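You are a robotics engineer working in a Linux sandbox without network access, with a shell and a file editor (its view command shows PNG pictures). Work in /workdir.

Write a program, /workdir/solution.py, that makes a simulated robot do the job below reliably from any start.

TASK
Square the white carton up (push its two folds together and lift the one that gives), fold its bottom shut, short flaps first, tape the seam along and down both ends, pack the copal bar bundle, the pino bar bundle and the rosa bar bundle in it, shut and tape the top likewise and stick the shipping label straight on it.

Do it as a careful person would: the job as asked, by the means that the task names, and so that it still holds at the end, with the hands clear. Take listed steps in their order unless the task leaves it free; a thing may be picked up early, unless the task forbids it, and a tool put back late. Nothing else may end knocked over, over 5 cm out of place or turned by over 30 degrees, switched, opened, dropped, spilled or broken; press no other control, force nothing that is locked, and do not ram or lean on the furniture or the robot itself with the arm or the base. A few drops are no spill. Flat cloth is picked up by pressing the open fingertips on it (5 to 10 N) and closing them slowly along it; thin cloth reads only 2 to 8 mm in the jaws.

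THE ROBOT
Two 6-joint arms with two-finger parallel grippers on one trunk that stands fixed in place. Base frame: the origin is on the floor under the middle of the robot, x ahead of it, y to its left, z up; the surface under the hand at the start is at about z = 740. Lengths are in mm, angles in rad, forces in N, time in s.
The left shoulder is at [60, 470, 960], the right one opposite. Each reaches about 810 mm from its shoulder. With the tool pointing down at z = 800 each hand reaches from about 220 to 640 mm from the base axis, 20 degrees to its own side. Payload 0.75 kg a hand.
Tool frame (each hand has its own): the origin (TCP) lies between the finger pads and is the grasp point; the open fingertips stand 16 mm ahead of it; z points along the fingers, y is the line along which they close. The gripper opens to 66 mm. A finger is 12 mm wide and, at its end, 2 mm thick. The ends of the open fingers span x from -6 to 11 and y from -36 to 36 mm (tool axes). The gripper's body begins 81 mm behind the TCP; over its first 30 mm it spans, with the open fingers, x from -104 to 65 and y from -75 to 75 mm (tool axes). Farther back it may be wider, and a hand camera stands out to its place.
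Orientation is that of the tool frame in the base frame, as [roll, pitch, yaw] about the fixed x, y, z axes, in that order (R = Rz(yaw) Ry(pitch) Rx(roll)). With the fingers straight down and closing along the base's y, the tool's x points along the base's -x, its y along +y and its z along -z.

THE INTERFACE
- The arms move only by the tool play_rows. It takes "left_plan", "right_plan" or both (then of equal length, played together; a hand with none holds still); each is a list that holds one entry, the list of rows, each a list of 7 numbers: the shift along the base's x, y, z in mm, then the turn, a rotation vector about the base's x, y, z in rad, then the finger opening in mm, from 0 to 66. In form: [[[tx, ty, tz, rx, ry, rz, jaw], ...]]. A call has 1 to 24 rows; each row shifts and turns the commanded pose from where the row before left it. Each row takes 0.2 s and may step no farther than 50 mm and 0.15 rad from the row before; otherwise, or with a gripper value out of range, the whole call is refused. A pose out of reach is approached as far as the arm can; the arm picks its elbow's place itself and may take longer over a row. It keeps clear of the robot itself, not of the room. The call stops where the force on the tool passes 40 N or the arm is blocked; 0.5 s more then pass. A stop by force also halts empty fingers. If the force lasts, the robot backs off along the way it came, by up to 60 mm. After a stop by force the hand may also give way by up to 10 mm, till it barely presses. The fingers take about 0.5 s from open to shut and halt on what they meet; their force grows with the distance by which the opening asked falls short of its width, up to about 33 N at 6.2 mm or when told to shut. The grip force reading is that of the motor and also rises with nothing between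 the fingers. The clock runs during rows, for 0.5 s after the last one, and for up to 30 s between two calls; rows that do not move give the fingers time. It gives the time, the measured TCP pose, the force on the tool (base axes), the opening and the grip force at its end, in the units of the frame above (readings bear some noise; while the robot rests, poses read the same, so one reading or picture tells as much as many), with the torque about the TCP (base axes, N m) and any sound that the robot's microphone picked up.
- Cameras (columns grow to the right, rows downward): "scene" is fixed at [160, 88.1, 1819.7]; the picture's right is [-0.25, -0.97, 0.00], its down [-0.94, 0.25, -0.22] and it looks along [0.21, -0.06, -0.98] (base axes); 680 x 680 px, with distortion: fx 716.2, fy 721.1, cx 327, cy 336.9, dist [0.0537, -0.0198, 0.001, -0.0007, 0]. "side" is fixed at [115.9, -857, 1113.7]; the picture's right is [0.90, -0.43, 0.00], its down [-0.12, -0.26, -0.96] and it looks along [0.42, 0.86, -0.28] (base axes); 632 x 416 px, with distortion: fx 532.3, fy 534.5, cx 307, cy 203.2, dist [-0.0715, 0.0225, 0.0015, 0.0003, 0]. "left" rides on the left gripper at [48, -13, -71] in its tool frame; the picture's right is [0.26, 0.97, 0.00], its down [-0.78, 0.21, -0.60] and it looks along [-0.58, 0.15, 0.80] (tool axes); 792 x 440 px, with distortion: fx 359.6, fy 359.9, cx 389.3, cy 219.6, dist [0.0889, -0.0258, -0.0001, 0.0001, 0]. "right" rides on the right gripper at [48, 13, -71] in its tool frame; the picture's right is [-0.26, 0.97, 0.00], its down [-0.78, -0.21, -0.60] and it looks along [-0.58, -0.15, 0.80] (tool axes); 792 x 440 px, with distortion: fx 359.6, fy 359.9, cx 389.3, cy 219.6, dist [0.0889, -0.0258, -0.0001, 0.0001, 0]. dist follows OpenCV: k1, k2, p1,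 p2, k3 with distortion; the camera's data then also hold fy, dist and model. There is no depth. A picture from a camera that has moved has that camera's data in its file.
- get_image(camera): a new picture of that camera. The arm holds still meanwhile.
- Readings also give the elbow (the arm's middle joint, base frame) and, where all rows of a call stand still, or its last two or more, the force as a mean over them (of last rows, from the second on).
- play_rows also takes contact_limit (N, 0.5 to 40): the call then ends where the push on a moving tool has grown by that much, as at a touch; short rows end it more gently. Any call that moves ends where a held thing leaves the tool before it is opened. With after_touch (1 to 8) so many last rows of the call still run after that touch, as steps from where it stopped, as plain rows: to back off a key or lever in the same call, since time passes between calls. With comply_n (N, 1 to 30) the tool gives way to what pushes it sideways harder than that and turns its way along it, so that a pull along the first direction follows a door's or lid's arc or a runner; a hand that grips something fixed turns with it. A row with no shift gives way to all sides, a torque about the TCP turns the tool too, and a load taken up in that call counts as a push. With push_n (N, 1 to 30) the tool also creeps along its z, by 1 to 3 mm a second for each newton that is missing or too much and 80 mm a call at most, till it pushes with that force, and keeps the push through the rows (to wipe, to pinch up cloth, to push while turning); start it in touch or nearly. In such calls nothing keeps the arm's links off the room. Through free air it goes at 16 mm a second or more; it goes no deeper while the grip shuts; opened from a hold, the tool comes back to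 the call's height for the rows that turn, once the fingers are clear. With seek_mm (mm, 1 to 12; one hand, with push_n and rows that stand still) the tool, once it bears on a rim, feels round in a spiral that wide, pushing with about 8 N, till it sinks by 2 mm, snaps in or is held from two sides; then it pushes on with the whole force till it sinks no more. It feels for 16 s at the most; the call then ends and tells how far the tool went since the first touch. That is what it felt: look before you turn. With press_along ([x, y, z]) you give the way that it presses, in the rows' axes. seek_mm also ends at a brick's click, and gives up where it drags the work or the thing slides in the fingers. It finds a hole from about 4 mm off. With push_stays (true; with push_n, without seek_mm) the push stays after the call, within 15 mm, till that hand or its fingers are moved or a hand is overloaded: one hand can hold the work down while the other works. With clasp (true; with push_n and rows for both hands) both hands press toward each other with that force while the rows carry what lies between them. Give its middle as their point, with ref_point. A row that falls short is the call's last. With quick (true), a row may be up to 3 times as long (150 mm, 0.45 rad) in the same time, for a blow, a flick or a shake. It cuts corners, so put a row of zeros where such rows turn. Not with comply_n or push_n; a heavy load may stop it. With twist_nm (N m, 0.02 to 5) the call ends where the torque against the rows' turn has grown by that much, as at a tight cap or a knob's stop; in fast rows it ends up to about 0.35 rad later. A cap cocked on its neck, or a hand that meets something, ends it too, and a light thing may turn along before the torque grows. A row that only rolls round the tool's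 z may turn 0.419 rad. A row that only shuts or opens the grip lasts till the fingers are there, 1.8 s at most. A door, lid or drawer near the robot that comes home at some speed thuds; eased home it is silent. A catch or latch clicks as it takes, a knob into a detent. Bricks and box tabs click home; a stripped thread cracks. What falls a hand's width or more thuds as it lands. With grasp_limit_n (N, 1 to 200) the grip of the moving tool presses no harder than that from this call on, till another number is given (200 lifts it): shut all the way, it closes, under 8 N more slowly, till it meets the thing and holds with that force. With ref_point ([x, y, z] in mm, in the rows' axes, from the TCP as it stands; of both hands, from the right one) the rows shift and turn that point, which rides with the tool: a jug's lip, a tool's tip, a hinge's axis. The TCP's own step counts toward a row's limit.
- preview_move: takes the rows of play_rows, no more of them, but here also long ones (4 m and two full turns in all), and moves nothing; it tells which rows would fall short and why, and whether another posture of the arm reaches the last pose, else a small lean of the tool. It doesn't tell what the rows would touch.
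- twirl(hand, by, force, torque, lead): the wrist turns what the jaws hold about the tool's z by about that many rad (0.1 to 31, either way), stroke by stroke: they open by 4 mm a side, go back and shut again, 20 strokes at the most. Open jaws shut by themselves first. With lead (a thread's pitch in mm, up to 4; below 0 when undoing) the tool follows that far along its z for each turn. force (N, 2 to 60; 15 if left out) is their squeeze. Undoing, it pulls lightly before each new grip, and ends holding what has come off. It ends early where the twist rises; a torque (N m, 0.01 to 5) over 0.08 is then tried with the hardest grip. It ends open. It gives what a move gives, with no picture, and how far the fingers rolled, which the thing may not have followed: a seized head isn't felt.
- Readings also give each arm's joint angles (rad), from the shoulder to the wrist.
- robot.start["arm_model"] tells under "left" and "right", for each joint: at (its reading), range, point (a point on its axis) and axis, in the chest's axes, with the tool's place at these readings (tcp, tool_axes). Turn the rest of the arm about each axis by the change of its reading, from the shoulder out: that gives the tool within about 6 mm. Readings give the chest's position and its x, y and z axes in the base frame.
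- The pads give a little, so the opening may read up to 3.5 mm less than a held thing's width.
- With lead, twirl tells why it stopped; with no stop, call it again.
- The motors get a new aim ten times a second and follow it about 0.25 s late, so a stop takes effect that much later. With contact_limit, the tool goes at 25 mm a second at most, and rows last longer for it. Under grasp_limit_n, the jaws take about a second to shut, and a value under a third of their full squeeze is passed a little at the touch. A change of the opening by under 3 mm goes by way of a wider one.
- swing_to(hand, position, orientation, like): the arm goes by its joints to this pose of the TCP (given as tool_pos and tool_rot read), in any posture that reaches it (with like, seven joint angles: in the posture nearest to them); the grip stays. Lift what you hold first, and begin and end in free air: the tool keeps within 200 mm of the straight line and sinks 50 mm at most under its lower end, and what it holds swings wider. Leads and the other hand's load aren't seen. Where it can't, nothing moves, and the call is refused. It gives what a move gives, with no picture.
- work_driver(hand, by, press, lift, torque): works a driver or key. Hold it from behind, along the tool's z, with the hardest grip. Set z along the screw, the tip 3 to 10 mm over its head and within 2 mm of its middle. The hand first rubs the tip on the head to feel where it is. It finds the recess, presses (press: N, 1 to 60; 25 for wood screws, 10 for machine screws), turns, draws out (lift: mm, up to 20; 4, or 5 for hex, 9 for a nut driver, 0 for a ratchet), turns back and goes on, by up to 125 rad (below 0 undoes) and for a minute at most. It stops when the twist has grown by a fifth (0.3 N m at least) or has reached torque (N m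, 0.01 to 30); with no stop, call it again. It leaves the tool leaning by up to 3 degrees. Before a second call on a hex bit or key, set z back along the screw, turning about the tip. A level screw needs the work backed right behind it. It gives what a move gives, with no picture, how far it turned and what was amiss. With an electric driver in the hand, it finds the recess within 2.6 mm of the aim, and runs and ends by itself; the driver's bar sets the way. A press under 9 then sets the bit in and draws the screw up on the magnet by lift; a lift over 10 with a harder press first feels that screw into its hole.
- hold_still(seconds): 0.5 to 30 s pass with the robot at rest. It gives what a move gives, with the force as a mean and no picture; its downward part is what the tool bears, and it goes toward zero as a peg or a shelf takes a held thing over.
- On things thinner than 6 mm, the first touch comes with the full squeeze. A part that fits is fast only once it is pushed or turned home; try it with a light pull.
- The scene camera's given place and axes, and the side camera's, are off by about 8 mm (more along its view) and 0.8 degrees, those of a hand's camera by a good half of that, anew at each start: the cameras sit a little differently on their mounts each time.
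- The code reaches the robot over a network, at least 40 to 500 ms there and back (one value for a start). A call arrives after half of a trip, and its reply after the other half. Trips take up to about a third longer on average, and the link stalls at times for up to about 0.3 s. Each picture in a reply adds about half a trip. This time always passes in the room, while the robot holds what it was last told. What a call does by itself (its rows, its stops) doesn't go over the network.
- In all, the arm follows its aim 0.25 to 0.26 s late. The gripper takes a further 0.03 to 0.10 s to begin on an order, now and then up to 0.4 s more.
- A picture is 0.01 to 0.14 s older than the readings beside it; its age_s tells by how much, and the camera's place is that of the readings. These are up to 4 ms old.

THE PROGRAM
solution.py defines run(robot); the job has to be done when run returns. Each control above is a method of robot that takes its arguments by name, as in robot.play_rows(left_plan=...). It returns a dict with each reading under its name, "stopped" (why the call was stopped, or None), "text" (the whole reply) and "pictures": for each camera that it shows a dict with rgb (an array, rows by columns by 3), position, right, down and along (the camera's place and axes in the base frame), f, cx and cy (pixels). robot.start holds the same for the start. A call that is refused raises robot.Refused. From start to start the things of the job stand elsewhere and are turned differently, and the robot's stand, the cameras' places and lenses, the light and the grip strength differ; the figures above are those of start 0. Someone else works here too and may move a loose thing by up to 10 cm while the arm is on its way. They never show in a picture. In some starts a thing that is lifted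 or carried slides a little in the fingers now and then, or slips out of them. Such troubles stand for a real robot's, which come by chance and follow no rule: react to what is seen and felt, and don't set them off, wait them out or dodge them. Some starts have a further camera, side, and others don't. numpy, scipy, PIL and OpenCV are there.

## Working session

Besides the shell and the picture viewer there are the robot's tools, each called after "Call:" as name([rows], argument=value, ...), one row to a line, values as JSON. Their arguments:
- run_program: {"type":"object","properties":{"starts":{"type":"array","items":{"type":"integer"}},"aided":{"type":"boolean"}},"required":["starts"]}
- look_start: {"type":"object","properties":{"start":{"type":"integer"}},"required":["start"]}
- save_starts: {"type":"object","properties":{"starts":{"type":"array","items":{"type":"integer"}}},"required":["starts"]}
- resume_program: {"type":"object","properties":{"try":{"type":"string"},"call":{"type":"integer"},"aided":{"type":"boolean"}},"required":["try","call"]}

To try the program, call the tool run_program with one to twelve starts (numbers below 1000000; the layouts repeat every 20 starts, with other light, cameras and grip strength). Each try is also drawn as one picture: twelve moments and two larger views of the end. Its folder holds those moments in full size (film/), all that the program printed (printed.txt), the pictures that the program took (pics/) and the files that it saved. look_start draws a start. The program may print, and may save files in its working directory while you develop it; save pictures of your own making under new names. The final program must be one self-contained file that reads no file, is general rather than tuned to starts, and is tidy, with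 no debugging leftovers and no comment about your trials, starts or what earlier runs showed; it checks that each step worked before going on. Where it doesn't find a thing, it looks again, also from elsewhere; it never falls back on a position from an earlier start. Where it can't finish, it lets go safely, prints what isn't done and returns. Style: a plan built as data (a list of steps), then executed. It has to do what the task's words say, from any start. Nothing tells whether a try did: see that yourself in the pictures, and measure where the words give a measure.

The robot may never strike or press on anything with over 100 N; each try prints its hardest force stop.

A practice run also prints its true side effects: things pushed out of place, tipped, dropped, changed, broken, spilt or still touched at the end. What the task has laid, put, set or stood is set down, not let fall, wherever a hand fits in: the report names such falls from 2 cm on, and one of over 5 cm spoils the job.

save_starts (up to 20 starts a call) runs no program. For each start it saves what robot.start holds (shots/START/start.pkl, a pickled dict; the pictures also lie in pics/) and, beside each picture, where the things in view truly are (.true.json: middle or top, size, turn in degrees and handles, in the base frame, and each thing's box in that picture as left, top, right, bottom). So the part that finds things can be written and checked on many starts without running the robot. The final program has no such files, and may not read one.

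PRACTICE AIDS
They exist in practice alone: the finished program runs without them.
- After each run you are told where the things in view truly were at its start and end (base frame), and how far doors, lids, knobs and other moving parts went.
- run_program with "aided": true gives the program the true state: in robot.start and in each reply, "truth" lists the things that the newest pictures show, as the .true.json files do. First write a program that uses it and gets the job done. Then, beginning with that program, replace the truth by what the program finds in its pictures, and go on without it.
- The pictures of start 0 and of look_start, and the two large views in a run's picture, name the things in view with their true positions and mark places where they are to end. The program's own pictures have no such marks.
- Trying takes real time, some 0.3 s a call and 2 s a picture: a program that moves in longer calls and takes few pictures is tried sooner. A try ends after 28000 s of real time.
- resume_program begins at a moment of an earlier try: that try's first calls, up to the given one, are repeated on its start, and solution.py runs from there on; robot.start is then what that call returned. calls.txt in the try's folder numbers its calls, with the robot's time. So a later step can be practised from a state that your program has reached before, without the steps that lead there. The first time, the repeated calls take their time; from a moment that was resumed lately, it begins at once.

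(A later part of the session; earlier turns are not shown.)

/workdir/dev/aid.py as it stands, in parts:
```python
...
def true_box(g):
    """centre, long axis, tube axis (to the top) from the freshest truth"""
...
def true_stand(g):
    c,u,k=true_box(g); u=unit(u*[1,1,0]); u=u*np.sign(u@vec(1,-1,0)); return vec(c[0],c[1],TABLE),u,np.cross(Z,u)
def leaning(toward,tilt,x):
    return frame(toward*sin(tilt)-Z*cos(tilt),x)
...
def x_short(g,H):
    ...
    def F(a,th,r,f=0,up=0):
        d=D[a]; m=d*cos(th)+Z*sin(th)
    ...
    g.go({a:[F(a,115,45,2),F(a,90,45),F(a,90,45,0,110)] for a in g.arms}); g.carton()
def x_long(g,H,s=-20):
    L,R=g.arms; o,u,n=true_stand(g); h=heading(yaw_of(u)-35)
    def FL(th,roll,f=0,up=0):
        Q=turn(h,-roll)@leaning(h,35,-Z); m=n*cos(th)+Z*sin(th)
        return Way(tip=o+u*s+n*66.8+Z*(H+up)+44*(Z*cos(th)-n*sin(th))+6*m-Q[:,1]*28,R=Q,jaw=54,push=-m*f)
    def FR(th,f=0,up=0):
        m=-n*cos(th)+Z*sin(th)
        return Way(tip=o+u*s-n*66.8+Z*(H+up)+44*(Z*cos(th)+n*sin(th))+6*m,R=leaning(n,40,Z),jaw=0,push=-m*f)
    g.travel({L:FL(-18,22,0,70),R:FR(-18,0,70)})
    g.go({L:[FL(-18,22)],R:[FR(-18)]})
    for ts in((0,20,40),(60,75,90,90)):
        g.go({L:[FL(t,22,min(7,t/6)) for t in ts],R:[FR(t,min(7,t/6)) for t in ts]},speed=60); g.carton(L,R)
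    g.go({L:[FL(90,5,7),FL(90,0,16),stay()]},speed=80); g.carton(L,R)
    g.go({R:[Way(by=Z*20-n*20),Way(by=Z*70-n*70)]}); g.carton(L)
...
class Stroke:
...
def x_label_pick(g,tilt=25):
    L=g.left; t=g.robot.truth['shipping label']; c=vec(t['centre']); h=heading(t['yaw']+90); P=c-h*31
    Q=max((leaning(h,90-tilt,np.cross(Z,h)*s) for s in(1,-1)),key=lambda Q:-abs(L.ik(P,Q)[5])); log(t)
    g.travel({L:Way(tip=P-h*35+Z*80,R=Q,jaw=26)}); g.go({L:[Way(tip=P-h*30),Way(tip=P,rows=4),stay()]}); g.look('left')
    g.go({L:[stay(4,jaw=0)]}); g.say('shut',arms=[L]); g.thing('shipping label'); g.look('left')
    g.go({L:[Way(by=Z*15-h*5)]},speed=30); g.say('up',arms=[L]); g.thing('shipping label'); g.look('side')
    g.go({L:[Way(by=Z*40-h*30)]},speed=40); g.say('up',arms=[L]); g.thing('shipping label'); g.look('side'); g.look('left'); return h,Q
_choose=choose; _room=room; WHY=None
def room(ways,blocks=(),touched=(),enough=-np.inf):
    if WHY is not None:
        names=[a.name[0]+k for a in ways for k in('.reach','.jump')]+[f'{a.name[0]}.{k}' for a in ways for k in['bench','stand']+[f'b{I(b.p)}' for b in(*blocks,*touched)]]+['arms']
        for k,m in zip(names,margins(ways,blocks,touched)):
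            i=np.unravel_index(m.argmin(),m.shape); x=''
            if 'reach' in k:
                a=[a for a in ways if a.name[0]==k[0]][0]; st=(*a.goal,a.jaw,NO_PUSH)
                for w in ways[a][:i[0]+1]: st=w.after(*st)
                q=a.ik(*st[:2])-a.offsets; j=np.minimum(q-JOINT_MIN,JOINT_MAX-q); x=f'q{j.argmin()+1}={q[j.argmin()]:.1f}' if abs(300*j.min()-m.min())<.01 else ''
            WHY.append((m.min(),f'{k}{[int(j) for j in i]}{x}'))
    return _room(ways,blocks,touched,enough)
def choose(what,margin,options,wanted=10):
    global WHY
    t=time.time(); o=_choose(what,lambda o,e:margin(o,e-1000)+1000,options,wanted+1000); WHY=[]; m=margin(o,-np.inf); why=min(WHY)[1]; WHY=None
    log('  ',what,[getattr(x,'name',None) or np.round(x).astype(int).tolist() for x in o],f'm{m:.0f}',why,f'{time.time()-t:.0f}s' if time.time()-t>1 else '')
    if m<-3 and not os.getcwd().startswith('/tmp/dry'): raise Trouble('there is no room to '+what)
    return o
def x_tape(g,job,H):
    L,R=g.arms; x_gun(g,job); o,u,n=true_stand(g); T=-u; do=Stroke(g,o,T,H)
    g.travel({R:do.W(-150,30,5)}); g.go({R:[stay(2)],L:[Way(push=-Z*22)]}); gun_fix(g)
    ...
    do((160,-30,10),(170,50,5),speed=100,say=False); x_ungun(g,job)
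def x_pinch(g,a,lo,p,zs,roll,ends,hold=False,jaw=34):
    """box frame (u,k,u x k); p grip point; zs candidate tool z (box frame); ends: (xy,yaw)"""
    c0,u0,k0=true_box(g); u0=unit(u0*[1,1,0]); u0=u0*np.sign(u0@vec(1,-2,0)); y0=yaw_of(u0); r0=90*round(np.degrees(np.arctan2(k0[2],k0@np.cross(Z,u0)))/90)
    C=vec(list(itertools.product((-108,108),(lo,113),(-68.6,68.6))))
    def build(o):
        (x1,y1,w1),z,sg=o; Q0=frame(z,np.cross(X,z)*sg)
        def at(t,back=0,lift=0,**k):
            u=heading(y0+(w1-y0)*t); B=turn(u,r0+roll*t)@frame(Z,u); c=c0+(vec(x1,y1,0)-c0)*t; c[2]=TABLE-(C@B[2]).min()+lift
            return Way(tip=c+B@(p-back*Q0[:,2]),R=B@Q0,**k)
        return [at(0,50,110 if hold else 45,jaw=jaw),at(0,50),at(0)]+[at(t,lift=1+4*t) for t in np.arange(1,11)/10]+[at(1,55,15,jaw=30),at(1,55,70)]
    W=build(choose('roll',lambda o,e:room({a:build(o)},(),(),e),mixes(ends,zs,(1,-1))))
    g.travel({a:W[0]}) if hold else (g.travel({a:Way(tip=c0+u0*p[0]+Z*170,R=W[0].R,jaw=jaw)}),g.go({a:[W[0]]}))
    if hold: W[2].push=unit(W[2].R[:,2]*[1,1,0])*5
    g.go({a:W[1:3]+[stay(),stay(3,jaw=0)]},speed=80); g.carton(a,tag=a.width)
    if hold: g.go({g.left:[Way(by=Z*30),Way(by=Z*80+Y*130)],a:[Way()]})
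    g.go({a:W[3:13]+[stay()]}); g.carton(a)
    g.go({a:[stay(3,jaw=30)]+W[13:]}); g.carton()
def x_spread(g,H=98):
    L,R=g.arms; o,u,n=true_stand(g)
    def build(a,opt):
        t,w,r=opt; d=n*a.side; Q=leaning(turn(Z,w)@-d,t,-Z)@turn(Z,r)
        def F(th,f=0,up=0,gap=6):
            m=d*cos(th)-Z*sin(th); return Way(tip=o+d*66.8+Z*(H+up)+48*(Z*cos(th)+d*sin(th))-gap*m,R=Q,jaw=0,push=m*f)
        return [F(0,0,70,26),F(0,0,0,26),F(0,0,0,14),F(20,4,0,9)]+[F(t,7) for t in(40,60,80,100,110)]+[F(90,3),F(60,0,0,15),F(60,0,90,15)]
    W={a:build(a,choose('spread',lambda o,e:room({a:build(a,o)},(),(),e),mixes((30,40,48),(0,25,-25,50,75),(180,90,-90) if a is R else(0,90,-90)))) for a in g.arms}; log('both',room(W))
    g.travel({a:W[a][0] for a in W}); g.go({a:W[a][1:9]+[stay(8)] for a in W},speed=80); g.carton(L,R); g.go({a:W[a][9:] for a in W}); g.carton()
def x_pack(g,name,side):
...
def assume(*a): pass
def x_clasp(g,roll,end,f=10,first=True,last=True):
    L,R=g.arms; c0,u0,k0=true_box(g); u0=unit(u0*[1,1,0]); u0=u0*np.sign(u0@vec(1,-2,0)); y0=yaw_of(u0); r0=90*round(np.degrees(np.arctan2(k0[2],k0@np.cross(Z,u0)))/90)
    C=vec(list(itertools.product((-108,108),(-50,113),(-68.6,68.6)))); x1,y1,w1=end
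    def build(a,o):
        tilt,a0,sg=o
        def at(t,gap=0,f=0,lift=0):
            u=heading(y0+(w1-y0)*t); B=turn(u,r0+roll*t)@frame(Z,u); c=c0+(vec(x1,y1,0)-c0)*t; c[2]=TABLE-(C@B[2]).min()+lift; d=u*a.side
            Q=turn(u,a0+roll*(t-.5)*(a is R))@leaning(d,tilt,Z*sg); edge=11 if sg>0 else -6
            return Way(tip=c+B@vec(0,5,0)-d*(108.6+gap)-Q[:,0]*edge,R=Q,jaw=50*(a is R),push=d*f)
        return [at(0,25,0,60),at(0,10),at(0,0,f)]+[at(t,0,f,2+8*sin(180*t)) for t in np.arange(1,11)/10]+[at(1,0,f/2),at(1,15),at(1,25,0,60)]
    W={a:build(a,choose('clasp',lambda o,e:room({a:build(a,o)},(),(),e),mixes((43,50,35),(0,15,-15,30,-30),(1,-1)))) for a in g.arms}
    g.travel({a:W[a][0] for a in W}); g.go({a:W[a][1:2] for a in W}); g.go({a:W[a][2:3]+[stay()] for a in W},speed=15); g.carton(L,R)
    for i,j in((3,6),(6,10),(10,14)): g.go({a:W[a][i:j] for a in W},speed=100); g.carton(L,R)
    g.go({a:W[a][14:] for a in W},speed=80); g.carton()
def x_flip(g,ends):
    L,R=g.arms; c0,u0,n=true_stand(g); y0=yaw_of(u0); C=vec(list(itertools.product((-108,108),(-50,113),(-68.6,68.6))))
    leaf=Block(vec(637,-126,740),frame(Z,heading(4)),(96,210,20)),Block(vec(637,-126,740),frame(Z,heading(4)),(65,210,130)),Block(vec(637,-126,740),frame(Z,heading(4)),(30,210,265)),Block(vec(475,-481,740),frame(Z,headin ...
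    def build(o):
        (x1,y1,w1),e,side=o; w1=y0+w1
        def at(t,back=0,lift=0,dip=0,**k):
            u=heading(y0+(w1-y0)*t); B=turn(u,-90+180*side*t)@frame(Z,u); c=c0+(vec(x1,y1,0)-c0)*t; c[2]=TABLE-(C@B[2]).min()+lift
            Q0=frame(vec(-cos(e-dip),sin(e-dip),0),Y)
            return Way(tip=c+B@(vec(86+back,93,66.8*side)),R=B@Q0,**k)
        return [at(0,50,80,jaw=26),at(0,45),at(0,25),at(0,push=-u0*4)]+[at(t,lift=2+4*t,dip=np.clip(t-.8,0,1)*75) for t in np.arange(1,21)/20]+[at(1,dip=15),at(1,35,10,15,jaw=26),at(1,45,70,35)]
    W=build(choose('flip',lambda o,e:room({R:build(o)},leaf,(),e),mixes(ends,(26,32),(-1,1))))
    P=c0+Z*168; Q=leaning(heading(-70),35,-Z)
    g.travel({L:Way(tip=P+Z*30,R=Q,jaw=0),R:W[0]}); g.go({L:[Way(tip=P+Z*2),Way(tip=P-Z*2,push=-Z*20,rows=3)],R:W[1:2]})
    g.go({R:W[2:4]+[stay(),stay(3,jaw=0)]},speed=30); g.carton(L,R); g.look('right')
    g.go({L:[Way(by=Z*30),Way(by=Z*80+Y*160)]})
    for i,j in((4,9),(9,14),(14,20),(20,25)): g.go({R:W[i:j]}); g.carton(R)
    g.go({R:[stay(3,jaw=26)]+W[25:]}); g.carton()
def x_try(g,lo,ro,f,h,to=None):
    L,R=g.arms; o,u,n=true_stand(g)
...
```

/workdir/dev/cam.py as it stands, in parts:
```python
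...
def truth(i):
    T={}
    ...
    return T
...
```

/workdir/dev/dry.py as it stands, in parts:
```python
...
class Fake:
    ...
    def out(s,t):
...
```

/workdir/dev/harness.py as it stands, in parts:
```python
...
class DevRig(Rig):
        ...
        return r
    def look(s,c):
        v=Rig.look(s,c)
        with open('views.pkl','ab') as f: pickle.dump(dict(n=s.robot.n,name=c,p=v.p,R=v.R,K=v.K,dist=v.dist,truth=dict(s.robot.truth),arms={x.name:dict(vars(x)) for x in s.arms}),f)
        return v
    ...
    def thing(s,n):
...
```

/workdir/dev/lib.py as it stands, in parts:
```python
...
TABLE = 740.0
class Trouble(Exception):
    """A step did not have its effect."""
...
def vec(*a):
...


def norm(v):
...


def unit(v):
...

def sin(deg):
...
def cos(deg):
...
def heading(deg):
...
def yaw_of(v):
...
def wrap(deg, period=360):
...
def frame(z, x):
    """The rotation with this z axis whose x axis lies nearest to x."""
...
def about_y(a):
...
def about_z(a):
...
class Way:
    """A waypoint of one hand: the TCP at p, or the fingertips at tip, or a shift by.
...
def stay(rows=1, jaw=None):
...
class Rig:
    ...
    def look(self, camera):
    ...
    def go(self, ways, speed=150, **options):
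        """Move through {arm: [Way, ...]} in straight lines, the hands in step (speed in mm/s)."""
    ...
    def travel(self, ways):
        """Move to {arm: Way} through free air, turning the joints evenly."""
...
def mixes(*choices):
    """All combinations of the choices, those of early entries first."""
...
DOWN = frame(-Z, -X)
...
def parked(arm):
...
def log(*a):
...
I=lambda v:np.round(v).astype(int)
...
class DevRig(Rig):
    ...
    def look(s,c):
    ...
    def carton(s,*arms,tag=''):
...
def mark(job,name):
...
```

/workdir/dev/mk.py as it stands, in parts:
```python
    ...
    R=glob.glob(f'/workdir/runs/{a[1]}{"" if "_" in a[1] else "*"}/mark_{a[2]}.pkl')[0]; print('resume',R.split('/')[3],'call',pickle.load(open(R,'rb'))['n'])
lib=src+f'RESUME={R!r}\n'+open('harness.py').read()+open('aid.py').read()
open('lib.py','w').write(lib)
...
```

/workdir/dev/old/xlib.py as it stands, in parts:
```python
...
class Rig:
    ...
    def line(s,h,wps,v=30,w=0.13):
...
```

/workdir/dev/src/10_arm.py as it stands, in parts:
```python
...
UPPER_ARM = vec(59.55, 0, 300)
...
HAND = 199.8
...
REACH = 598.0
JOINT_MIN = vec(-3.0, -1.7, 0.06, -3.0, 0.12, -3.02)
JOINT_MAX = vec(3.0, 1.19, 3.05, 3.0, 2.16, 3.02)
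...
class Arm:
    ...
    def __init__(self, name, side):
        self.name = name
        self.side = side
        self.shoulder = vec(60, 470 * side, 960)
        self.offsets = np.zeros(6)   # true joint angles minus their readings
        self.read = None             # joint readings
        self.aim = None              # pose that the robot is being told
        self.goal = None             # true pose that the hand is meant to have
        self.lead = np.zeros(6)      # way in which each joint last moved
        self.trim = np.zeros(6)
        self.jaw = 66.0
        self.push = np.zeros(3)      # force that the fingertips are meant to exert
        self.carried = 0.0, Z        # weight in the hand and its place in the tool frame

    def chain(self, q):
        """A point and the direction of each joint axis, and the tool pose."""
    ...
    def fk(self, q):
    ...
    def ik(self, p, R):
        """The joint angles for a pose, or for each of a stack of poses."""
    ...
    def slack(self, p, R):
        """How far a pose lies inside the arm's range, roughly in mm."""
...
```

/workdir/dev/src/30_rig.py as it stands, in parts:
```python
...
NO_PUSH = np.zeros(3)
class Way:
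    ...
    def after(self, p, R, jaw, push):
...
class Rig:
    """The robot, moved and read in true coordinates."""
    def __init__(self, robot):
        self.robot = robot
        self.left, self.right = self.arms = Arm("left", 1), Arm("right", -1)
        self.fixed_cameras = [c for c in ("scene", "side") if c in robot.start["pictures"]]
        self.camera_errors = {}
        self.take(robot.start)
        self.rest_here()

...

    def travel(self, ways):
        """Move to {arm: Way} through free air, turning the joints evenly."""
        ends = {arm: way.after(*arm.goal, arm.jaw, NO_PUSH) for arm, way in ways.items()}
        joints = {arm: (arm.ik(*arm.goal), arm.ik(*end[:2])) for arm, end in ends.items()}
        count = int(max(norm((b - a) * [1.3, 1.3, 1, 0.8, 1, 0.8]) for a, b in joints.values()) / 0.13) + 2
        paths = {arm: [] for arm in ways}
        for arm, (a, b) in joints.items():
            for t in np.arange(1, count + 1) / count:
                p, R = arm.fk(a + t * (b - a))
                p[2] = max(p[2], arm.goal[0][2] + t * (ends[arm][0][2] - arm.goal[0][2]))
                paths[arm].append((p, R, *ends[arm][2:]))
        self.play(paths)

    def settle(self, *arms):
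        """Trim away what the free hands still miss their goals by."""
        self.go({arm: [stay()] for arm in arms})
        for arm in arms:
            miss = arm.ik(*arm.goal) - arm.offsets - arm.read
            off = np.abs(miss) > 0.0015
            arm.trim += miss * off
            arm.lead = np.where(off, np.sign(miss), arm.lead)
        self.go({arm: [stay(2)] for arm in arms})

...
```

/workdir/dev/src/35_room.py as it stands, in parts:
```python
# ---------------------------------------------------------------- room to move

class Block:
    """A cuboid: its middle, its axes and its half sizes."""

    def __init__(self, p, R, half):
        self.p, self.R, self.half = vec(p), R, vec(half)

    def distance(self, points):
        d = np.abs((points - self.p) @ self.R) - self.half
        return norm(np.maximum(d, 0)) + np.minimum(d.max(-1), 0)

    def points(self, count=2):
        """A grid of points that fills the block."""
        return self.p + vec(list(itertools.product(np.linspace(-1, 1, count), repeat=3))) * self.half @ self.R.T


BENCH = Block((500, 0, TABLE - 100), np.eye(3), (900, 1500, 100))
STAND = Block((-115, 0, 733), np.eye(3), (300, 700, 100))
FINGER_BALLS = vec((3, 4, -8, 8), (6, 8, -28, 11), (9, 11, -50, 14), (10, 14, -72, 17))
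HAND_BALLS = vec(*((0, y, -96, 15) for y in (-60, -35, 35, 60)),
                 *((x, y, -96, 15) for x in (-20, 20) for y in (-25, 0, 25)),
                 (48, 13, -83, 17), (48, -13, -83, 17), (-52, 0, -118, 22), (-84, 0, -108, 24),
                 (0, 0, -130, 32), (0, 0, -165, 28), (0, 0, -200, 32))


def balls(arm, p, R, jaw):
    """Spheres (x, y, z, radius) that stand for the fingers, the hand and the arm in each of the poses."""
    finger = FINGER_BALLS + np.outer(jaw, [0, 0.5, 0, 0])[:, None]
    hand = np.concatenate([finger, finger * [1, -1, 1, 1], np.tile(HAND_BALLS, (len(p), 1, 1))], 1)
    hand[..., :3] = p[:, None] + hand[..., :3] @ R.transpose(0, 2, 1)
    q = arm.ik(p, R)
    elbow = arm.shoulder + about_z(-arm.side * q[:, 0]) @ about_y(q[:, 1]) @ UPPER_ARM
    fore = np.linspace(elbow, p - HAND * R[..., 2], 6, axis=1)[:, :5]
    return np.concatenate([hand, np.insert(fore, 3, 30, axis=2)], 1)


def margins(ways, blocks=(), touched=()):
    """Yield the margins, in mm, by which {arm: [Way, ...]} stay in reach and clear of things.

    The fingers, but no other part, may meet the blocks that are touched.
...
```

```bash
cd /workdir/dev; python3 - <<'E'
s=open('aid.py').read()
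a=s.index('def x_pinch'); b=s.index('def x_spread'); s=s[:a]+s[b:]
a=s.index('def x_clasp'); b=s.index('def x_flip'); s=s[:a]+s[b:]
s=s.replace("    g.go({R:[stay(3,jaw=26)]+W[25:]}); g.carton()\n","    return [stay(3,jaw=16),Way(by=Z*30+u0*8),Way(by=Z*70+u0*10,R=W[-1].R)]\n").replace("for i,j in((4,9),(9,14),(14,20),(20,25)):","for i,j in((4,25),):")
s=s.replace("for t in(40,60,80,100,110)]+[F(90,3)","for t in(40,55,70,85,98)]+[F(80,3)")
s+='''def x_shift(g,a,pt,x,to,first=None,lift=6):
    o,u,n=true_stand(g)
    def build(opt):
        t,sg=opt
        def at(o,u,h=0,**k):
            B=frame(Z,u); Q=B@leaning(x,t,x*sg); return Way(tip=o+B@pt+Z*h,R=Q,**k)
        o2,u2=vec(*to[:2],TABLE),heading(to[2])
        return [at(o,u,60,jaw=36),at(o,u),at(o,u,lift),at(o2,u2,lift),at(o2,u2,rows=2),stay(3,jaw=30),Way(by=Z*50)]
    W=build(choose('shift',lambda o,e:room({a:build(o)},(),(),e),mixes((0,20,-20,35,-35),(1,-1))))
    g.travel({a:W[0]}); g.go({a:[W[1],stay(),stay(3,jaw=0)]},speed=80)
    if first: g.go(first,speed=80); g.carton()
    g.go({a:W[2:]},speed=100); g.carton()
def x_label_put(g,side):
    L,R=g.arms; o,u,n=true_stand(g); top=o+n*33*side+Z*100; sg=np.sign(L.goal[1][2,1])
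    Q=max((leaning(u,65,n*s) for s in(1,-1)),key=lambda Q:Q[2,1]*sg); arc=lambda a,h=0:Way(tip=top+u*(45-76*cos(a))+Z*(76*sin(a)+h),R=Q)
    def say(tag):
        t=g.robot.truth['shipping label']; log('#',g.robot.n,tag,I((vec(t['centre'])-top)@frame(Z,u)),wrap(t['yaw']+90-yaw_of(u),180).round(),t['tilt'],t['foot_top_z'],t['n']==g.robot.n)
    QR=leaning(-u,12,-Z); press=lambda s,h,f=0:Way(tip=top+u*s+Z*h,R=QR,jaw=30,push=-Z*f)
    g.go({L:[Way(by=Z*70)]}); g.travel({L:arc(36,55),R:press(110,70)}); g.go({L:[arc(36,8),stay(2)]}); say('over'); g.look('left')
    g.go({L:[arc(a) for a in(34,25,15,5)]+[stay()]},speed=30); say('laid'); g.look('right')
    g.go({R:[press(25,25),press(25,2),press(25,-1,10),stay(2)]},speed=80); say('pressed')
    g.go({L:[Way(by=Z*4,jaw=8),stay(2),Way(by=-u*30+Z*4),Way(by=-u*30+Z*30)]},speed=30); say('left'); g.look('left')
    g.go({L:[Way(by=Z*80+Y*100)]})
    g.go({R:[w for s in(0,-20,-38,38) for w in(Way(by=Z*12),press(s,10),press(s,-1,10),stay(2))]+[Way(by=Z*120)]},speed=80); say('done'); g.look('right'); g.look('scene')
'''
s=s.replace("def x_long(g,H,s=-20):","def x_long(g,H,s=-20,t0=-18):").replace("g.travel({L:FL(-18,22,0,70),R:FR(-18,0,70)})\n    g.go({L:[FL(-18,22)],R:[FR(-18)]})","out=lambda w,d:Way(tip=w.tip+d*(t0<-30),R=w.R,jaw=w.jaw)\n    g.travel({L:out(FL(t0,22,0,85),n*30),R:out(FR(t0,0,85),-n*30)})\n    g.go({L:[out(FL(t0,22),n*30),FL(t0,22),FL(t0/2,22)],R:[out(FR(t0),-n*30),FR(t0),FR(t0/2)]})")
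open('aid.py','w').write(s)
E
cat > e50.py <<'E'
def experiment(job,g,L,R):
    g.go({L:[Way(by=Z*70)],R:[Way(by=Z*90)]}); assume(375,-140,-37,-90)
    x_try(g,(33,-1,0),(43,1,50),10,106,(342,-105,-66)); assume(342,-105,-66,-90)
    off=x_flip(g,[(342,-105,w) for w in(0,-15,15,-30)]); assume(345,-103,-79,90)
    x_shift(g,L,vec(-60,-66.8,145),X,(345,-90,-62),{R:off}); assume(345,-90,-62,90); mark(job,'up')
    x_spread(g); g.travel({R:Way(*parked(R))}); mark(job,'spread')
    for name,side in(('copal',-1),('pino',1),('rosa',0)): x_pack(g,name,side)
    g.carton(); g.look('left'); g.travel({L:Way(vec(330,200,1000),DOWN)}); mark(job,'packed')
    x_shift(g,R,vec(103,0,140),Y,(385,-145,-44),lift=0); assume(385,-145,-44,90)
    x_short(g,98); mark(job,'short2'); x_long(g,98,t0=-65); mark(job,'long2'); x_tape(g,job,100); g.go({L:[Way(by=Z*30),Way(by=Z*60+Y*100)]}); mark(job,'taped')
    g.travel({L:Way(vec(330,200,950),DOWN)}); x_label_pick(g); x_label_put(g,1)
E
./mk.py e50.py 047 back; python3 dry.py 4 | grep -v '^#' | cut -c1-150 | head -38
```

```text
resume 047_start4 call 165
23 01:17
SLACK 2 right [ 512.8 -243.8  950.2] [0.25, 0.96, 0.56, 0.64, 2.05, 1.07] g.travel({a:at(a,45,0,100) for a in g.arms}); g.go({a:[at(a,10)] for a in g.
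   flip [[342, -105, 0], 26, -1] m3 r.bench[1, 18] 
SLACK 4 right [ 378.2 -198.7  935.9] [0.29, 0.9, 1.56, 1.46, 2.11, -0.03] for i,j in((4,25),): g.go({R:W[i:j]}); g.carton(R)
   shift [20, -1] m67 l.reach[6] 
== up call 184 t=54 real=0
   spread [30, 75, 0] m28 l.reach[11] 
   spread [30, 0, 180] m46 r.stand[8, 21] 
both 27.706152826370158
== spread call 191 t=84 real=0
   pack [20, 0, 1] m1 l.b[ 286 -121  789][2, 5] 
copal [-122   84   13] 71.0 0
   pack [20, 0, 1] m1 l.b[404 -59 789][2, 1] 
pino [-226   80   13] 42.0 0
   pack [20, 0, 1] m9 l.b[295   4 820][1, 18] 
rosa [-350  143   13] 271.0 0
== packed call 214 t=149 real=1
   shift [0, -1] m68 r.jump[3, 5] 
== short2 call 226 t=189 real=1
SLACK -14 right [ 297.1 -207.2  884.1] [0.86, -0.1, 2.53, -1.18, 0.04, -1.92] g.go({L:[out(FL(t0,22),n*30),FL(t0,22),FL(t0/2,22)],R:[out(FR(t0),-n*30)
SLACK -11 right [ 302.4 -201.8  887.5] [0.85, -0.09, 2.5, -0.79, 0.05, -2.31] g.go({L:[FL(t,22,min(7,t/6)) for t in ts],R:[FR(t,min(7,t/6)) for t in t
SLACK -17 right [ 345.5 -157.1  867.4] [0.84, 0.14, 2.3, -1.27, 0.03, -1.84] g.go({L:[FL(t,22,min(7,t/6)) for t in ts],R:[FR(t,min(7,t/6)) for t in ts
SLACK -15 right [ 333.7 -169.3  876.3] [0.85, 0.07, 2.35, -0.91, 0.04, -2.2] g.go({R:[Way(by=Z*20-n*20),Way(by=Z*70-n*70)]}); g.carton(L)
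== long2 call 232 t=205 real=1
 gun unseen w 0
 gun unseen w 0
== taped call 258 t=288 real=1
{'name': 'shipping label', 'centre': [481.5, 179.0, 815.0], 'size': [60.0, 90.0, 0.0], 'yaw': -72.0, 'tilt': 0, 'foot_top_z': [814.0, 816.0], 'n': 165Traceback (most recent call last):
  File "/workdir/dev/dry.py", line 31, in <module>
    JOB=S.dev_job(Fake(*[a for a in sys.argv[1:] if a!='-v'])); S.experiment(JOB,JOB.rig,JOB.rig.left,JOB.rig.right); print('time',round(JOB.rig.robot.time))
                                                                ~~~~~~~~~~~~^^^^^^^^^^^^^^^^^^^^^^^^^^^^^^^^^^^^^^^^
  File "/workdir/solution.py", line 856, in experiment
    g.travel({L:Way(vec(330,200,950),DOWN)}); x_label_pick(g); x_label_put(g,1)
                                                               ~~~~~~~~~~~^^^^^
  File "/workdir/solution.py", line 840, in x_label_put
    g.go({L:[Way(by=Z*70)]}); g.travel({L:arc(36,55),R:press(110,70)}); g.go({L:[arc(36,8),stay(2)]}); say('over'); g.look('left')
                                                                                                       ~~~^^^^^^^^
  File "/workdir/solution.py", line 838, in say
    t=g.robot.truth['shipping label']; log('#',g.robot.n,tag,I((vec(t['centre'])-top)@frame(Z,u)),wrap(t['yaw']+90-yaw_of(u),180).round(),t['tilt'],t['foot_top_z'],t['n']==g.robot.n)
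                                                                                                  ^^^^^^^^^^^^^^^^^^^^^^^^^^^^^^^^^^^^^
AttributeError: 'float' object has no attribute 'round'
```

```bash
cd /workdir/dev; sed -i "s/wrap(t\['yaw'\]+90-yaw_of(u),180).round()/round(wrap(t['yaw']+90-yaw_of(u),180))/; s/; log(t)$//; s/R=leaning(n,40,Z),jaw=0/R=leaning(turn(Z,30)@n,35,Z),jaw=0/; s/g.travel({a:at(a,45,0,100) for/g.travel({a:at(a,35,0,85) for/" aid.py; ./mk.py e50.py 047 back; python3 dry.py 4 | grep -v '^#' | cut -c1-150 | tail -n +15
```

```text
resume 047_start4 call 165
23 01:18
== packed call 214 t=149 real=1
   shift [0, -1] m68 r.jump[3, 5] 
== short2 call 226 t=189 real=1
== long2 call 232 t=204 real=1
 gun unseen w 0
 gun unseen w 0
== taped call 257 t=280 real=1
time 324
```

Call:
resume_program(try="047_start4", call=165, aided=true)

```text
start 4: the program ran to its end; ended at 404 s after 21 calls; force stops 0; side effects: none; picture: runs/050_start4/film.png
truly, at the start (base frame, mm): white carton middle [377.0, -93.0, 742.0], turned -88.0 degrees; copal bar bundle middle [352.0, 61.0, 753.0], turned -81.0 degrees; white carton inside top [335.0, -95.0, 808.0], turned -88.0 degrees; pino bar bundle middle [299.0, 151.0, 753.0], turned -110.0 degrees; rosa bar bundle middle [296.0, 290.0, 753.0], turned 119.0 degrees; shipping label middle [471.0, 183.0, 815.0], turned -72.0 degrees; label feeder middle [507.0, 195.0, 777.0], turned -72.0 degrees; white carton left bottom flap middle [298.0, -56.0, 748.0], turned to 0.0 degrees (shut 90.0, open 0.0); white carton front bottom flap middle [296.0, -96.0, 742.0], turned to 0.0 degrees (shut 90.0, open 0.0); white carton left wall middle [376.0, -53.0, 748.0], turned to 2.0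 degrees (shut 90.0, open 0.0); white carton left top flap middle [453.0, -50.0, 748.0], turned to 0.0 degrees (shut 90.0, open 0.0); white carton back bottom flap middle [302.0, -226.0, 750.0], turned to 0.0 degrees (shut 90.0, open 0.0); white carton front top flap middle [459.0, -90.0, 742.0], turned to 0.0 degrees (shut 90.0, open 0.0); white carton back wall middle [383.0, -223.0, 750.0], turned to 178.0 degrees (shut 90.0, open 0.0); white carton right bottom flap middle [307.0, -266.0, 744.0], turned to -0.0 degrees (shut 90.0, open 0.0); white carton right wall middle [384.0, -263.0, 744.0], turned to 2.0 degrees (shut 90.0, open 0.0)
truly, at the end (base frame, mm): white carton middle [279.0, -116.0, 790.0], turned 118.0 degrees; copal bar bundle middle [352.0, 61.0, 753.0], turned -82.0 degrees; white carton inside top [338.0, -85.0, 748.0], turned 118.0 degrees; pino bar bundle middle [299.0, 151.0, 753.0], turned -110.0 degrees; rosa bar bundle middle [296.0, 290.0, 753.0], turned 119.0 degrees; shipping label middle [471.0, 183.0, 815.0], turned -72.0 degrees; white carton front top flap middle [279.0, -116.0, 871.0], turned to -0.5 degrees (shut 90.0, open 0.0); white carton left top flap middle [386.0, -175.0, 867.0], turned to 7.5 degrees (shut 90.0, open 0.0); white carton right top flap middle [288.0, 10.0, 867.0], turned to -0.0 degrees (shut 90.0, open 0.0); white carton back top flap middle [397.0, -52.0, 871.0], turned to -1.4 degrees (shut 90.0, open 0.0); white carton right wall middle [288.0, 10.0, 790.0], turned to 89.5 degrees (shut 90.0, open 0.0); white carton left wall middle [388.0, -178.0, 790.0], turned to 89.5 degrees (shut 90.0, open 0.0); white carton back wall middle [397.0, -52.0, 790.0], turned to 90.5 degrees (shut 90.0, open 0.0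); white carton right bottom flap middle [304.0, -19.0, 746.0], turned to 89.9 degrees (shut 90.0, open 0.0); white carton front bottom flap middle [308.0, -100.0, 742.0], turned to 90.3 degrees (shut 90.0, open 0.0); white carton back bottom flap middle [367.0, -68.0, 742.0], turned to 89.9 degrees (shut 90.0, open 0.0)
truly, parts that move: white carton left bottom flap turns from 90 (shut) to 0 (open) degrees: 0 at the start, 0 to 91.5 on the way, 89.9 at the end; white carton front bottom flap turns from 90 (shut) to 0 (open) degrees: 0 at the start, 0 to 90.4 on the way, 90.3 at the end; white carton left wall turns from 90 (shut) to 0 (open) degrees: 2 at the start, 2 to 89.5 on the way, 89.5 at the end; white carton left top flap turns from 90 (shut) to 0 (open) degrees: 0 at the start, 0 to 20.3 on the way, 7.5 at the end; white carton back bottom flap turns from 90 (shut) to 0 (open) degrees: 0 at the start, 0 to 90.2 on the way, 89.9 at the end; white carton front top flap turns from 90 (shut) to 0 (open) degrees: 0 at the start, -0.9 to 1.5 on the way, -0.5 at the end; white carton back wall turns from 90 (shut) to 0 (open) degrees: 178 at the start, 90.5 to 178 on the way, 90.5 at the end; white carton right bottom flap turns from 90 (shut) to 0 (open) degrees: -0 at the start, -0 to 90 on the way, 89.9 at the end
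```

```bash
cd /workdir/dev; ./o 050 200
```

```text
01:21
--- 050_start4
#171 (33,-1,0)(43,1,50) pitch-0 d226 l[286 -70 862] e[4 0 4] F[-7 4 -3] r[468 -204 854] e[0 3 1] F[6 -4 -2] box[374 -140 854] y144 k-90 wall 90 bot(91 89 90 90) top(0 0 0 -)
 flip [[342,-105,-15],26,-1] m3 r.bench[1,18] 
#176 l[345 -103 908] e[3 2 2] F[-2 7 20] r[321 -211 759] e[2 1 -1] F[4 -7 0] box[343 -105 854] y116 k-90 wall 90 bot(91 90 90 90) top(20 - 0 1)
#180 r[426 -176 886] e[2 1 2] F[-3 -2 4] box[345 -104 791] y101 k89 wall 90 bot(90 90 90 90) top(16 0 0 0)
 shift [20,-1] m67 l.reach[6] 
#183 box[346 -105 791] y100 k89 wall 90 bot(90 90 90 90) top(7 0 1 -1)
#184 box[348 -88 790] y118 k90 wall 90 bot(89 89 90 89) top(7 0 0 -1)
== up call 184 t=396 real=73
 spread [30,75,0] m27 l.reach[11] 
 spread [30,0,180] m46 r.stand[8,21] 
both 27.31914759238714
#186 404s | l [312 -81 949] e[-72 -13 -7] r[5 1 -1] F[-1 0 0] w0 | r [338 -191 958] e[34 -84 3] r[20 48 -120] F[0 0 0] w0 {'stopped': 'stopped in row 11 (right hand): the arm was blocked (hand on the 
EXC Trouble('a move was cut short (stopped in row 11 (right hand): the arm was blocked (hand on the other arm); the commanded pose is now the measured one)') ["experiment:x_spread(g); g.travel({R:Way(
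#186 404s FAIL | l [312 -81 949] e[0 0 0] r[0 0 0] F[-1 0 0] w0 | r [338 -191 958] e[0 0 0] r[0 0 0] F[0 0 0] w0
#186 box[348 -88 790] y118 k90 wall 90 bot(89 89 90 89) top(7 0 0 -1)
```

```bash
cd /workdir/dev; python3 - <<'E'
def sub(f,a,b):
    s=open(f).read(); assert a in s,(f,a); open(f,'w').write(s.replace(a,b))
s=open('src/30_rig.py').read()
a=s.index('    def travel('); b=s.index('    def settle(')
s=s[:a]+'''    def blocks(self, *but):
        """All that stands on the bench, but for the named things."""
        return [block for name, thing in self.things.items() if name not in but for block in thing.blocks()]

    def travel(self, ways):
        """Move to {arm: Way} through free air, by the plainest route that keeps clear."""
        routes = {arm: detours(arm, *way.after(*arm.goal, arm.jaw, NO_PUSH)[:3]) for arm, way in ways.items()}
        blocks = self.blocks()

        def timed(option):
            waiting, *picks = option
            moves = {arm: routes[arm][pick] for arm, pick in zip(routes, picks)}
            if waiting:
                moves[waiting] = [stay()] * len(moves[self.other(waiting)]) + moves[waiting]
            return moves

        def margin(option, enough):
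            moves = timed(option)
            return passage({arm: [stay()] + moves.get(arm, []) for arm in self.arms}, blocks)

        orders = (None, *ways) if len(ways) > 1 else (None,)
        options = mixes(orders, *(range(len(route)) for route in routes.values()))
        self.go(timed(choose("move the hands", margin, options)), speed=500)

    def other(self, arm):
        return self.right if arm is self.left else self.left

'''+s[b:]
s=s.replace("        self.camera_errors = {}\n","        self.camera_errors = {}\n        self.things = {}\n")
open('src/30_rig.py','w').write(s)
sub('src/10_arm.py',"place in the tool frame\n","place in the tool frame\n        self.cargo = np.zeros((0, 4))  # spheres, in the tool frame, that stand for what it holds\n")
open('src/35_room.py','w').write('''# ---------------------------------------------------------------- room to move

class Block:
    """A cuboid: its middle, its axes and its half sizes."""

    def __init__(self, p, R, half):
        self.p, self.R, self.half = vec(p), R, vec(half)

    def blocks(self):
        return [self]

    def moved(self, p, R):
        return Block(p + R @ self.p, R @ self.R, self.half)

    def distance(self, points):
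        d = np.abs((points - self.p) @ self.R) - self.half
        return norm(np.maximum(d, 0)) + np.minimum(d.max(-1), 0)

    def points(self, step=1000):
        """A grid of points that fills the block; at the least, its corners."""
        lines = [np.linspace(-h, h, int(2 * h / step) + 2) for h in self.half]
        return self.p + np.stack(np.meshgrid(*lines), -1).reshape(-1, 3) @ self.R.T


BENCH = Block((500, 0, TABLE - 100), np.eye(3), (900, 1500, 100))
STAND = Block((-115, 0, 733), np.eye(3), (300, 700, 100))
FINGER_BALLS = vec((2, 0, 9, 6), (3, 4, -8, 8), (6, 8, -28, 11), (9, 11, -50, 14), (10, 14, -72, 17))
HAND_BALLS = vec(*((0, y, -96, 15) for y in (-60, -35, 35, 60)),
                 *((x, y, -96, 15) for x in (-20, 20) for y in (-25, 0, 25)),
                 (48, 13, -83, 17), (48, -13, -83, 17), (-52, 0, -118, 22), (-84, 0, -108, 24),
                 (0, 0, -130, 32), (0, 0, -165, 28), (0, 0, -200, 32))
FOREARM_BALLS = 7


def poses(arm, route, count=0):
    """Positions, rotations and jaws along a list of ways, kept up for at least count entries."""
    states = [(*arm.goal, arm.jaw, NO_PUSH)]
    for way in route + [stay()] * (count - len(route)):
        states.append(way.after(*states[-1]))
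    return [vec(column) for column in zip(*states[1:])][:3]


def balls(arm, p, R, jaw):
    """Spheres (x, y, z, radius) for the forearm, hand, fingers and cargo in each of the poses."""
    finger = FINGER_BALLS + np.outer(jaw, [0, 0.5, 0, 0])[:, None]
    rigid = [np.tile(part, (len(p), 1, 1)) for part in (HAND_BALLS, arm.cargo)]
    hand = np.concatenate([rigid[0], finger, finger * [1, -1, 1, 1], rigid[1]], 1)
    hand[..., :3] = p[:, None] + hand[..., :3] @ R.transpose(0, 2, 1)
    q = arm.ik(p, R)
    elbow = arm.shoulder + about_z(-arm.side * q[:, 0]) @ about_y(q[:, 1]) @ UPPER_ARM
    fore = np.linspace(elbow, p - HAND * R[..., 2], FOREARM_BALLS, endpoint=False, axis=1)
    return np.concatenate([np.insert(fore, 3, 30, axis=2), hand], 1)


def margins(ways, blocks=(), touched=()):
    """Yield the margins, in mm, by which {arm: [Way, ...]} stay in reach and clear of things.

    Fingers and cargo, but no other part, may meet the bench and the blocks that are touched.
    """
    count, bodies = max(map(len, ways.values())), []
    for arm, route in ways.items():
        p, R, jaw = poses(arm, route, count)
        yield arm.slack(p, R)
        q = arm.ik(p, R)
        yield 60 * (1.6 - np.abs(np.diff(q, axis=0, prepend=q[:1])))
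        bodies.append(balls(arm, p, R, jaw))
    for body in bodies:
        bare = body[:, :FOREARM_BALLS + len(HAND_BALLS)]
        for some, part in ((STAND, *blocks), body), ((BENCH, *touched), bare):
            for block in some:
                yield block.distance(part[..., :3]) - part[..., 3]
    for a, b in itertools.combinations(bodies, 2):
        yield norm(a[:, :, None, :3] - b[:, None, :, :3]) - a[:, :, None, 3] - b[:, None, :, 3] - 6


def room(ways, blocks=(), touched=(), enough=-np.inf):
    """The least of those margins; the search ends early once it is not enough."""
    least = np.inf
    for margin in margins(ways, blocks, touched):
        least = min(least, margin.min())
        if least < enough:
            break
    return least


def passage(ways, blocks):
    """The least margin of a move, where a tight place at its very start or end is no fault."""
    steps = np.max([norm(np.diff(poses(arm, route, max(map(len, ways.values())))[0], axis=0))
                    for arm, route in ways.items()], 0)
    gone = np.r_[0, np.cumsum(steps + 5)]
    near_start, near_end = np.clip(1.5 - gone / 60, 0, 1), np.clip(1.5 - (gone[-1] - gone) / 60, 0, 1)
    least = np.inf
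    for margin in margins(ways, blocks):
        m = margin.reshape(len(gone), -1).min(1)
        excuse = np.maximum(np.maximum(near_start, m == m[0]) * max(12 - m[0], 0),
                            np.maximum(near_end, m == m[-1]) * max(12 - m[-1], 0))
        least = min(least, (m + excuse).min())
    return least


def detours(arm, p, R, jaw):
    """Routes of a free hand to a pose, turning its joints evenly, the plainest first."""
    def lifted(p, R, up, back=0):
        p = p + Z * up + unit((parked(arm)[0] - p) * [1, 1, 0] + 1e-3) * back
        stretch = p - HAND * R[:, 2] - arm.shoulder
        q = arm.ik(p - unit(stretch) * max(norm(stretch) - REACH + 14, 0), R) - arm.offsets
        return arm.fk(np.clip(q, JOINT_MIN + 0.045, JOINT_MAX - 0.045) + arm.offsets)

    def through(*vias):
        route, stops = [], (arm.goal, *vias, (p, R))
        for a, b in zip(stops, stops[1:]):
            qa, qb = arm.ik(*a), arm.ik(*b)
            count = int(norm((qb - qa) * [1.3, 1.3, 1, 0.8, 1, 0.8]) / 0.13) + 1
            for t in np.arange(1, count + 1) / count:
                here = arm.fk(qa + t * (qb - qa))
                sag = a[0][2] + t * (b[0][2] - a[0][2]) - here[0][2]
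                route.append(Way(*(lifted(*here, sag) if sag > 2 else here), None if b in vias[:0] else jaw))
        return route

    here = arm.goal
    return [through(), through(lifted(*here, 70), lifted(p, R, 50)),
            through(lifted(*here, 160), lifted(p, R, 130)),
            through(lifted(*here, 50), lifted(*here, 110, 130), lifted(p, R, 110, 130), lifted(p, R, 50)),
            through(lifted(*here, 90), lifted(*here, 150, 90), parked(arm), lifted(p, R, 150, 90), lifted(p, R, 70))]


def choose(what, margin, options, wanted=10):
    """The first of the options whose margin is as wanted, or else the one with the most."""
    best, most = None, -np.inf
    for option in options:
        found = margin(option, most)
        if found > most:
            best, most = option, found
        if most >= wanted:
            break
    if most < 0:
        raise Trouble(f"there is no room to {what}")
    return best


def mixes(*choices):
    """All combinations of the choices, those of early entries first."""
    picks = sorted(itertools.product(*(range(len(c)) for c in choices)), key=sum)
    return [tuple(c[i] for c, i in zip(choices, pick)) for pick in picks]


'''.replace(", None if b in vias[:0] else jaw",", jaw"))
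open('src/40_things.py','w').write('''# ---------------------------------------------------------------- the things

CARD = 3.6
LENGTH, WIDTH, FLAP = 210.0, 130.0, 65.0           # inner sizes
END, SIDE = LENGTH / 2 + CARD / 2, WIDTH / 2 + CARD / 2   # from the middle to the middle of a wall
LONG_CREASE, SHORT_CREASE = 48.0, 44.0             # from the middle to the flaps' creases
BOTTOM, TOP = 0, 1
LONG, SHORT = slice(0, 4, 2), slice(1, 4, 2)


class Carton:
    """The carton. Its x runs along it, y from bottom to top, z from the front wall to the back wall."""

    def __init__(self, p, R, opened=90.0, flaps=None):
        self.p, self.R = p, R      # p is the middle that it has when square
        self.opened = opened       # angle between the front wall and the end walls
        self.flaps = np.zeros((2, 4)) if flaps is None else vec(flaps)   # inward, by end and wall

    def blocks(self):
        """The four walls, the four bottom flaps and the four top flaps."""
        reach = WIDTH * vec(cos(self.opened), 0, sin(self.opened))
        left, right = vec(-LENGTH, 0, -WIDTH) / 2, vec(LENGTH, 0, -WIDTH) / 2
        corners = left, right, right + reach, left + reach, left
        walls, flaps = [], ([], [])
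        for i, (a, b) in enumerate(zip(corners, corners[1:])):
            half, along = norm(b - a) / 2, unit(b - a)
            inward, crease = vec(-along[2], 0, along[0]), (LONG_CREASE, SHORT_CREASE)[i % 2]
            middle = (a + b - inward * CARD) / 2
            walls.append(Block(middle, vec(along, Y, inward).T, (half, crease, CARD / 2)))
            for end, out in enumerate((-Y, Y)):
                c, s = cos(self.flaps[end, i]), sin(self.flaps[end, i])
                axes = vec(along, out * c + inward * s, inward * c - out * s)
                flaps[end].append(Block(middle + out * crease + axes[1] * FLAP / 2, axes.T,
                                        (half - 3, FLAP / 2, CARD / 2)))
        return [block.moved(self.p, self.R) for block in walls + flaps[BOTTOM] + flaps[TOP]]


''')
sub('harness.py',"    def look(s,c):","""    def blocks(s,*but):
        if AIDED: true_things(s)
        return Rig.blocks(s,*but)
    def look(s,c):""")
sub('harness.py',"SHIFT=","AIDED=True\nSHIFT=")
s=open('aid.py').read()
s=s.replace("for k in['bench','stand']+[f'b{I(b.p)}' for b in(*blocks,*touched)]]","for k in['stand']+[f'b{I(b.p)}' for b in blocks]+['bench']+[f'b{I(b.p)}' for b in touched]]")
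s=s.replace("    global WHY\n","""    global WHY
    if what=='move the hands':
        o=_choose(what,lambda o,e:margin(o,e-1000)+1000,options,wanted+1000); m=margin(o,0)
        if m<8: log('   travel',[getattr(x,'name',x) for x in o],round(m),traceback.extract_stack()[-3].line[:60])
        if m<-3 and not os.getcwd().startswith('/tmp/dry'): raise Trouble('there is no room to '+what)
        return o
""")
s+='''def true_things(g):
    T=g.robot.truth; g.things={}
    for k,t in T.items():
        if k in('label feeder','red tape gun') or 'bundle' in k:
            if t['foot_top_z'][0]<742 and not(k=='red tape gun' and g.right.carried[0]): g.things[k]=Block(t['centre'],frame(Z,heading(t['yaw'])),vec(t['size'])/2)
    c,u,k=true_box(g)
    if c[2]>760:
        f=lambda s,e:T.get(f'{s} {e} flap',{}).get('now',0)
        g.things['carton']=Carton(c,vec(u,k,np.cross(u,k)).T,90,[[f('front',e),f('left',e)]*2 for e in('bottom','top')])
'''
open('aid.py','w').write(s)
s=open('e50.py').read().split('\n'); s[1:5]=["    assume(345,-90,-62,90)"]; open('e51.py','w').write('\n'.join(s))
E
./mk.py e51.py 050 up; time python3 dry.py 4 | grep -v '^#' | cut -c1-150
```

```text
resume 050_start4 call 184
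23 01:21
   spread [30, 75, 0] m28 l.reach[11] 
   spread [30, 0, 180] m46 r.stand[8, 20] 
both 27.706152826370158
== spread call 191 t=31 real=0
   pack [20, 0, 1] m1 l.b[ 286 -121  789][2, 31] 
copal [-122   84   13] 70.0 0
   pack [20, 0, 1] m1 l.b[404 -59 789][2, 26] 
pino [-226   80   13] 42.0 0
   pack [20, 0, 1] m9 l.b[295   4 820][1, 17] 
rosa [-350  143   13] 271.0 0
== packed call 215 t=98 real=1
   shift [0, -1] m68 r.jump[3, 5] 
== short2 call 227 t=137 real=1
== long2 call 234 t=156 real=1
 gun unseen w 0
 gun unseen w 0
== taped call 260 t=235 real=1
time 279
real	0m1.661s
user	0m1.618s
sys	0m0.119s
```

Call:
resume_program(try="050_start4", call=184, aided=true)

```text
start 4: the program ran to its end; ended at 432 s after 9 calls; force stops 1, the hardest at 40 N; side effects: order carton right top is still touched; picture: runs/051_start4/film.png
truly, at the start (base frame, mm): white carton middle [377.0, -93.0, 742.0], turned -88.0 degrees; copal bar bundle middle [352.0, 61.0, 753.0], turned -81.0 degrees; white carton inside top [335.0, -95.0, 808.0], turned -88.0 degrees; pino bar bundle middle [299.0, 151.0, 753.0], turned -110.0 degrees; rosa bar bundle middle [296.0, 290.0, 753.0], turned 119.0 degrees; shipping label middle [471.0, 183.0, 815.0], turned -72.0 degrees; label feeder middle [507.0, 195.0, 777.0], turned -72.0 degrees; white carton left bottom flap middle [298.0, -56.0, 748.0], turned to 0.0 degrees (shut 90.0, open 0.0); white carton front bottom flap middle [296.0, -96.0, 742.0], turned to 0.0 degrees (shut 90.0, open 0.0); white carton left wall middle [376.0, -53.0, 748.0], turned to 2.0 degrees (shut 90.0, open 0.0); white carton left top flap middle [453.0, -50.0, 748.0], turned to 0.0 degrees (shut 90.0, open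 0.0); white carton back bottom flap middle [302.0, -226.0, 750.0], turned to 0.0 degrees (shut 90.0, open 0.0); white carton front top flap middle [459.0, -90.0, 742.0], turned to 0.0 degrees (shut 90.0, open 0.0); white carton back wall middle [383.0, -223.0, 750.0], turned to 178.0 degrees (shut 90.0, open 0.0); white carton right bottom flap middle [307.0, -266.0, 744.0], turned to -0.0 degrees (shut 90.0, open 0.0); white carton right wall middle [384.0, -263.0, 744.0], turned to 2.0 degrees (shut 90.0, open 0.0)
truly, at the end (base frame, mm): white carton middle [294.0, -105.0, 790.0], turned 115.0 degrees; copal bar bundle middle [352.0, 65.0, 753.0], turned -82.0 degrees; white carton inside top [355.0, -77.0, 748.0], turned 115.0 degrees; pino bar bundle middle [299.0, 151.0, 753.0], turned -110.0 degrees; rosa bar bundle middle [296.0, 290.0, 753.0], turned 119.0 degrees; shipping label middle [471.0, 183.0, 815.0], turned -72.0 degrees; white carton right top flap middle [309.0, 21.0, 867.0], turned to -0.1 degrees (shut 90.0, open 0.0); white carton right wall middle [310.0, 21.0, 790.0], turned to 89.5 degrees (shut 90.0, open 0.0); white carton right bottom flap middle [324.0, -9.0, 746.0], turned to 89.9 degrees (shut 90.0, open 0.0); white carton back top flap middle [437.0, -37.0, 860.0], turned to -48.7 degrees (shut 90.0, open 0.0); white carton back wall middle [415.0, -48.0, 790.0], turned to 90.5 degrees (shut 90.0, open 0.0); white carton back bottom flap middle [385.0, -62.0, 742.0], turned to 90.1 degrees (shut 90.0, open 0.0); white carton front bottom flap middle [324.0, -91.0, 742.0], turned to 90.3 degrees (shut 90.0, open 0.0); white carton front top flap middle [271.0, -115.0, 860.0], turned to -49.1 degrees (shut 90.0, open 0.0); label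 feeder middle [507.0, 195.0, 777.0], turned -72.0 degrees; white carton left bottom flap middle [385.0, -143.0, 746.0], turned to 89.9 degrees (shut 90.0, open 0.0)
truly, parts that move: white carton left bottom flap turns from 90 (shut) to 0 (open) degrees: 0 at the start, 0 to 91.5 on the way, 89.9 at the end; white carton front bottom flap turns from 90 (shut) to 0 (open) degrees: 0 at the start, 0 to 90.4 on the way, 90.3 at the end; white carton left wall turns from 90 (shut) to 0 (open) degrees: 2 at the start, 2 to 89.5 on the way, 89.5 at the end; white carton left top flap turns from 90 (shut) to 0 (open) degrees: 0 at the start, 0 to 20.3 on the way, 7.5 at the end; white carton back bottom flap turns from 90 (shut) to 0 (open) degrees: 0 at the start, 0 to 90.2 on the way, 90.1 at the end; white carton front top flap turns from 90 (shut) to 0 (open) degrees: 0 at the start, -93.1 to 1.5 on the way, -49.1 at the end; white carton back wall turns from 90 (shut) to 0 (open) degrees: 178 at the start, 90.5 to 178 on the way, 90.5 at the end; white carton right bottom flap turns from 90 (shut) to 0 (open) degrees: -0 at the start, -0 to 90 on the way, 89.9 at the end
```

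```bash
cd /workdir/dev; ./o 051 200
```

```text
01:24
--- 051_start4
 spread [30,75,0] m27 l.reach[11] 
 spread [30,0,180] m46 r.stand[8,20] 
both 27.31914759238714
#188 l[448 -38 844] e[-3 -4 7] F[0 -4 7] r[249 -138 839] e[2 4 1] F[3 3 6] box[350 -88 790] y117 k90 wall 90 bot(89 89 90 90) top(7 0 -93 -91)
#189 box[352 -86 790] y118 k90 wall 90 bot(89 89 90 90) top(7 0 -49 -48)
== spread call 191 t=426 real=99
 pack [20,0,1] m1 l.b[293 -118 789][2,31] 
#193 432s | l [368 55 820] e[5 -3 68] r[-2 -1 1] F[-1 0 7] w50 | r [321 -498 1043] e[1 2 -1] r[0 0 0] F[1 0 1] w0 {'stopped': 'stopped in row 4 (left hand): the force on the tool passed its limit at 4
EXC Trouble('a move was cut short (stopped in row 4 (left hand): the force on the tool passed its limit at 40 N (the readings are from after the stop); the commanded pose is now the measured one)') ["
#193 432s FAIL | l [368 55 820] e[0 0 0] r[0 0 0] F[-1 0 7] w50 | r [321 -498 1043] e[0 0 0] r[0 0 0] F[1 0 1] w0
#193 box[365 -80 790] y115 k90 wall 90 bot(89 89 90 90) top(7 0 -49 -48)
```

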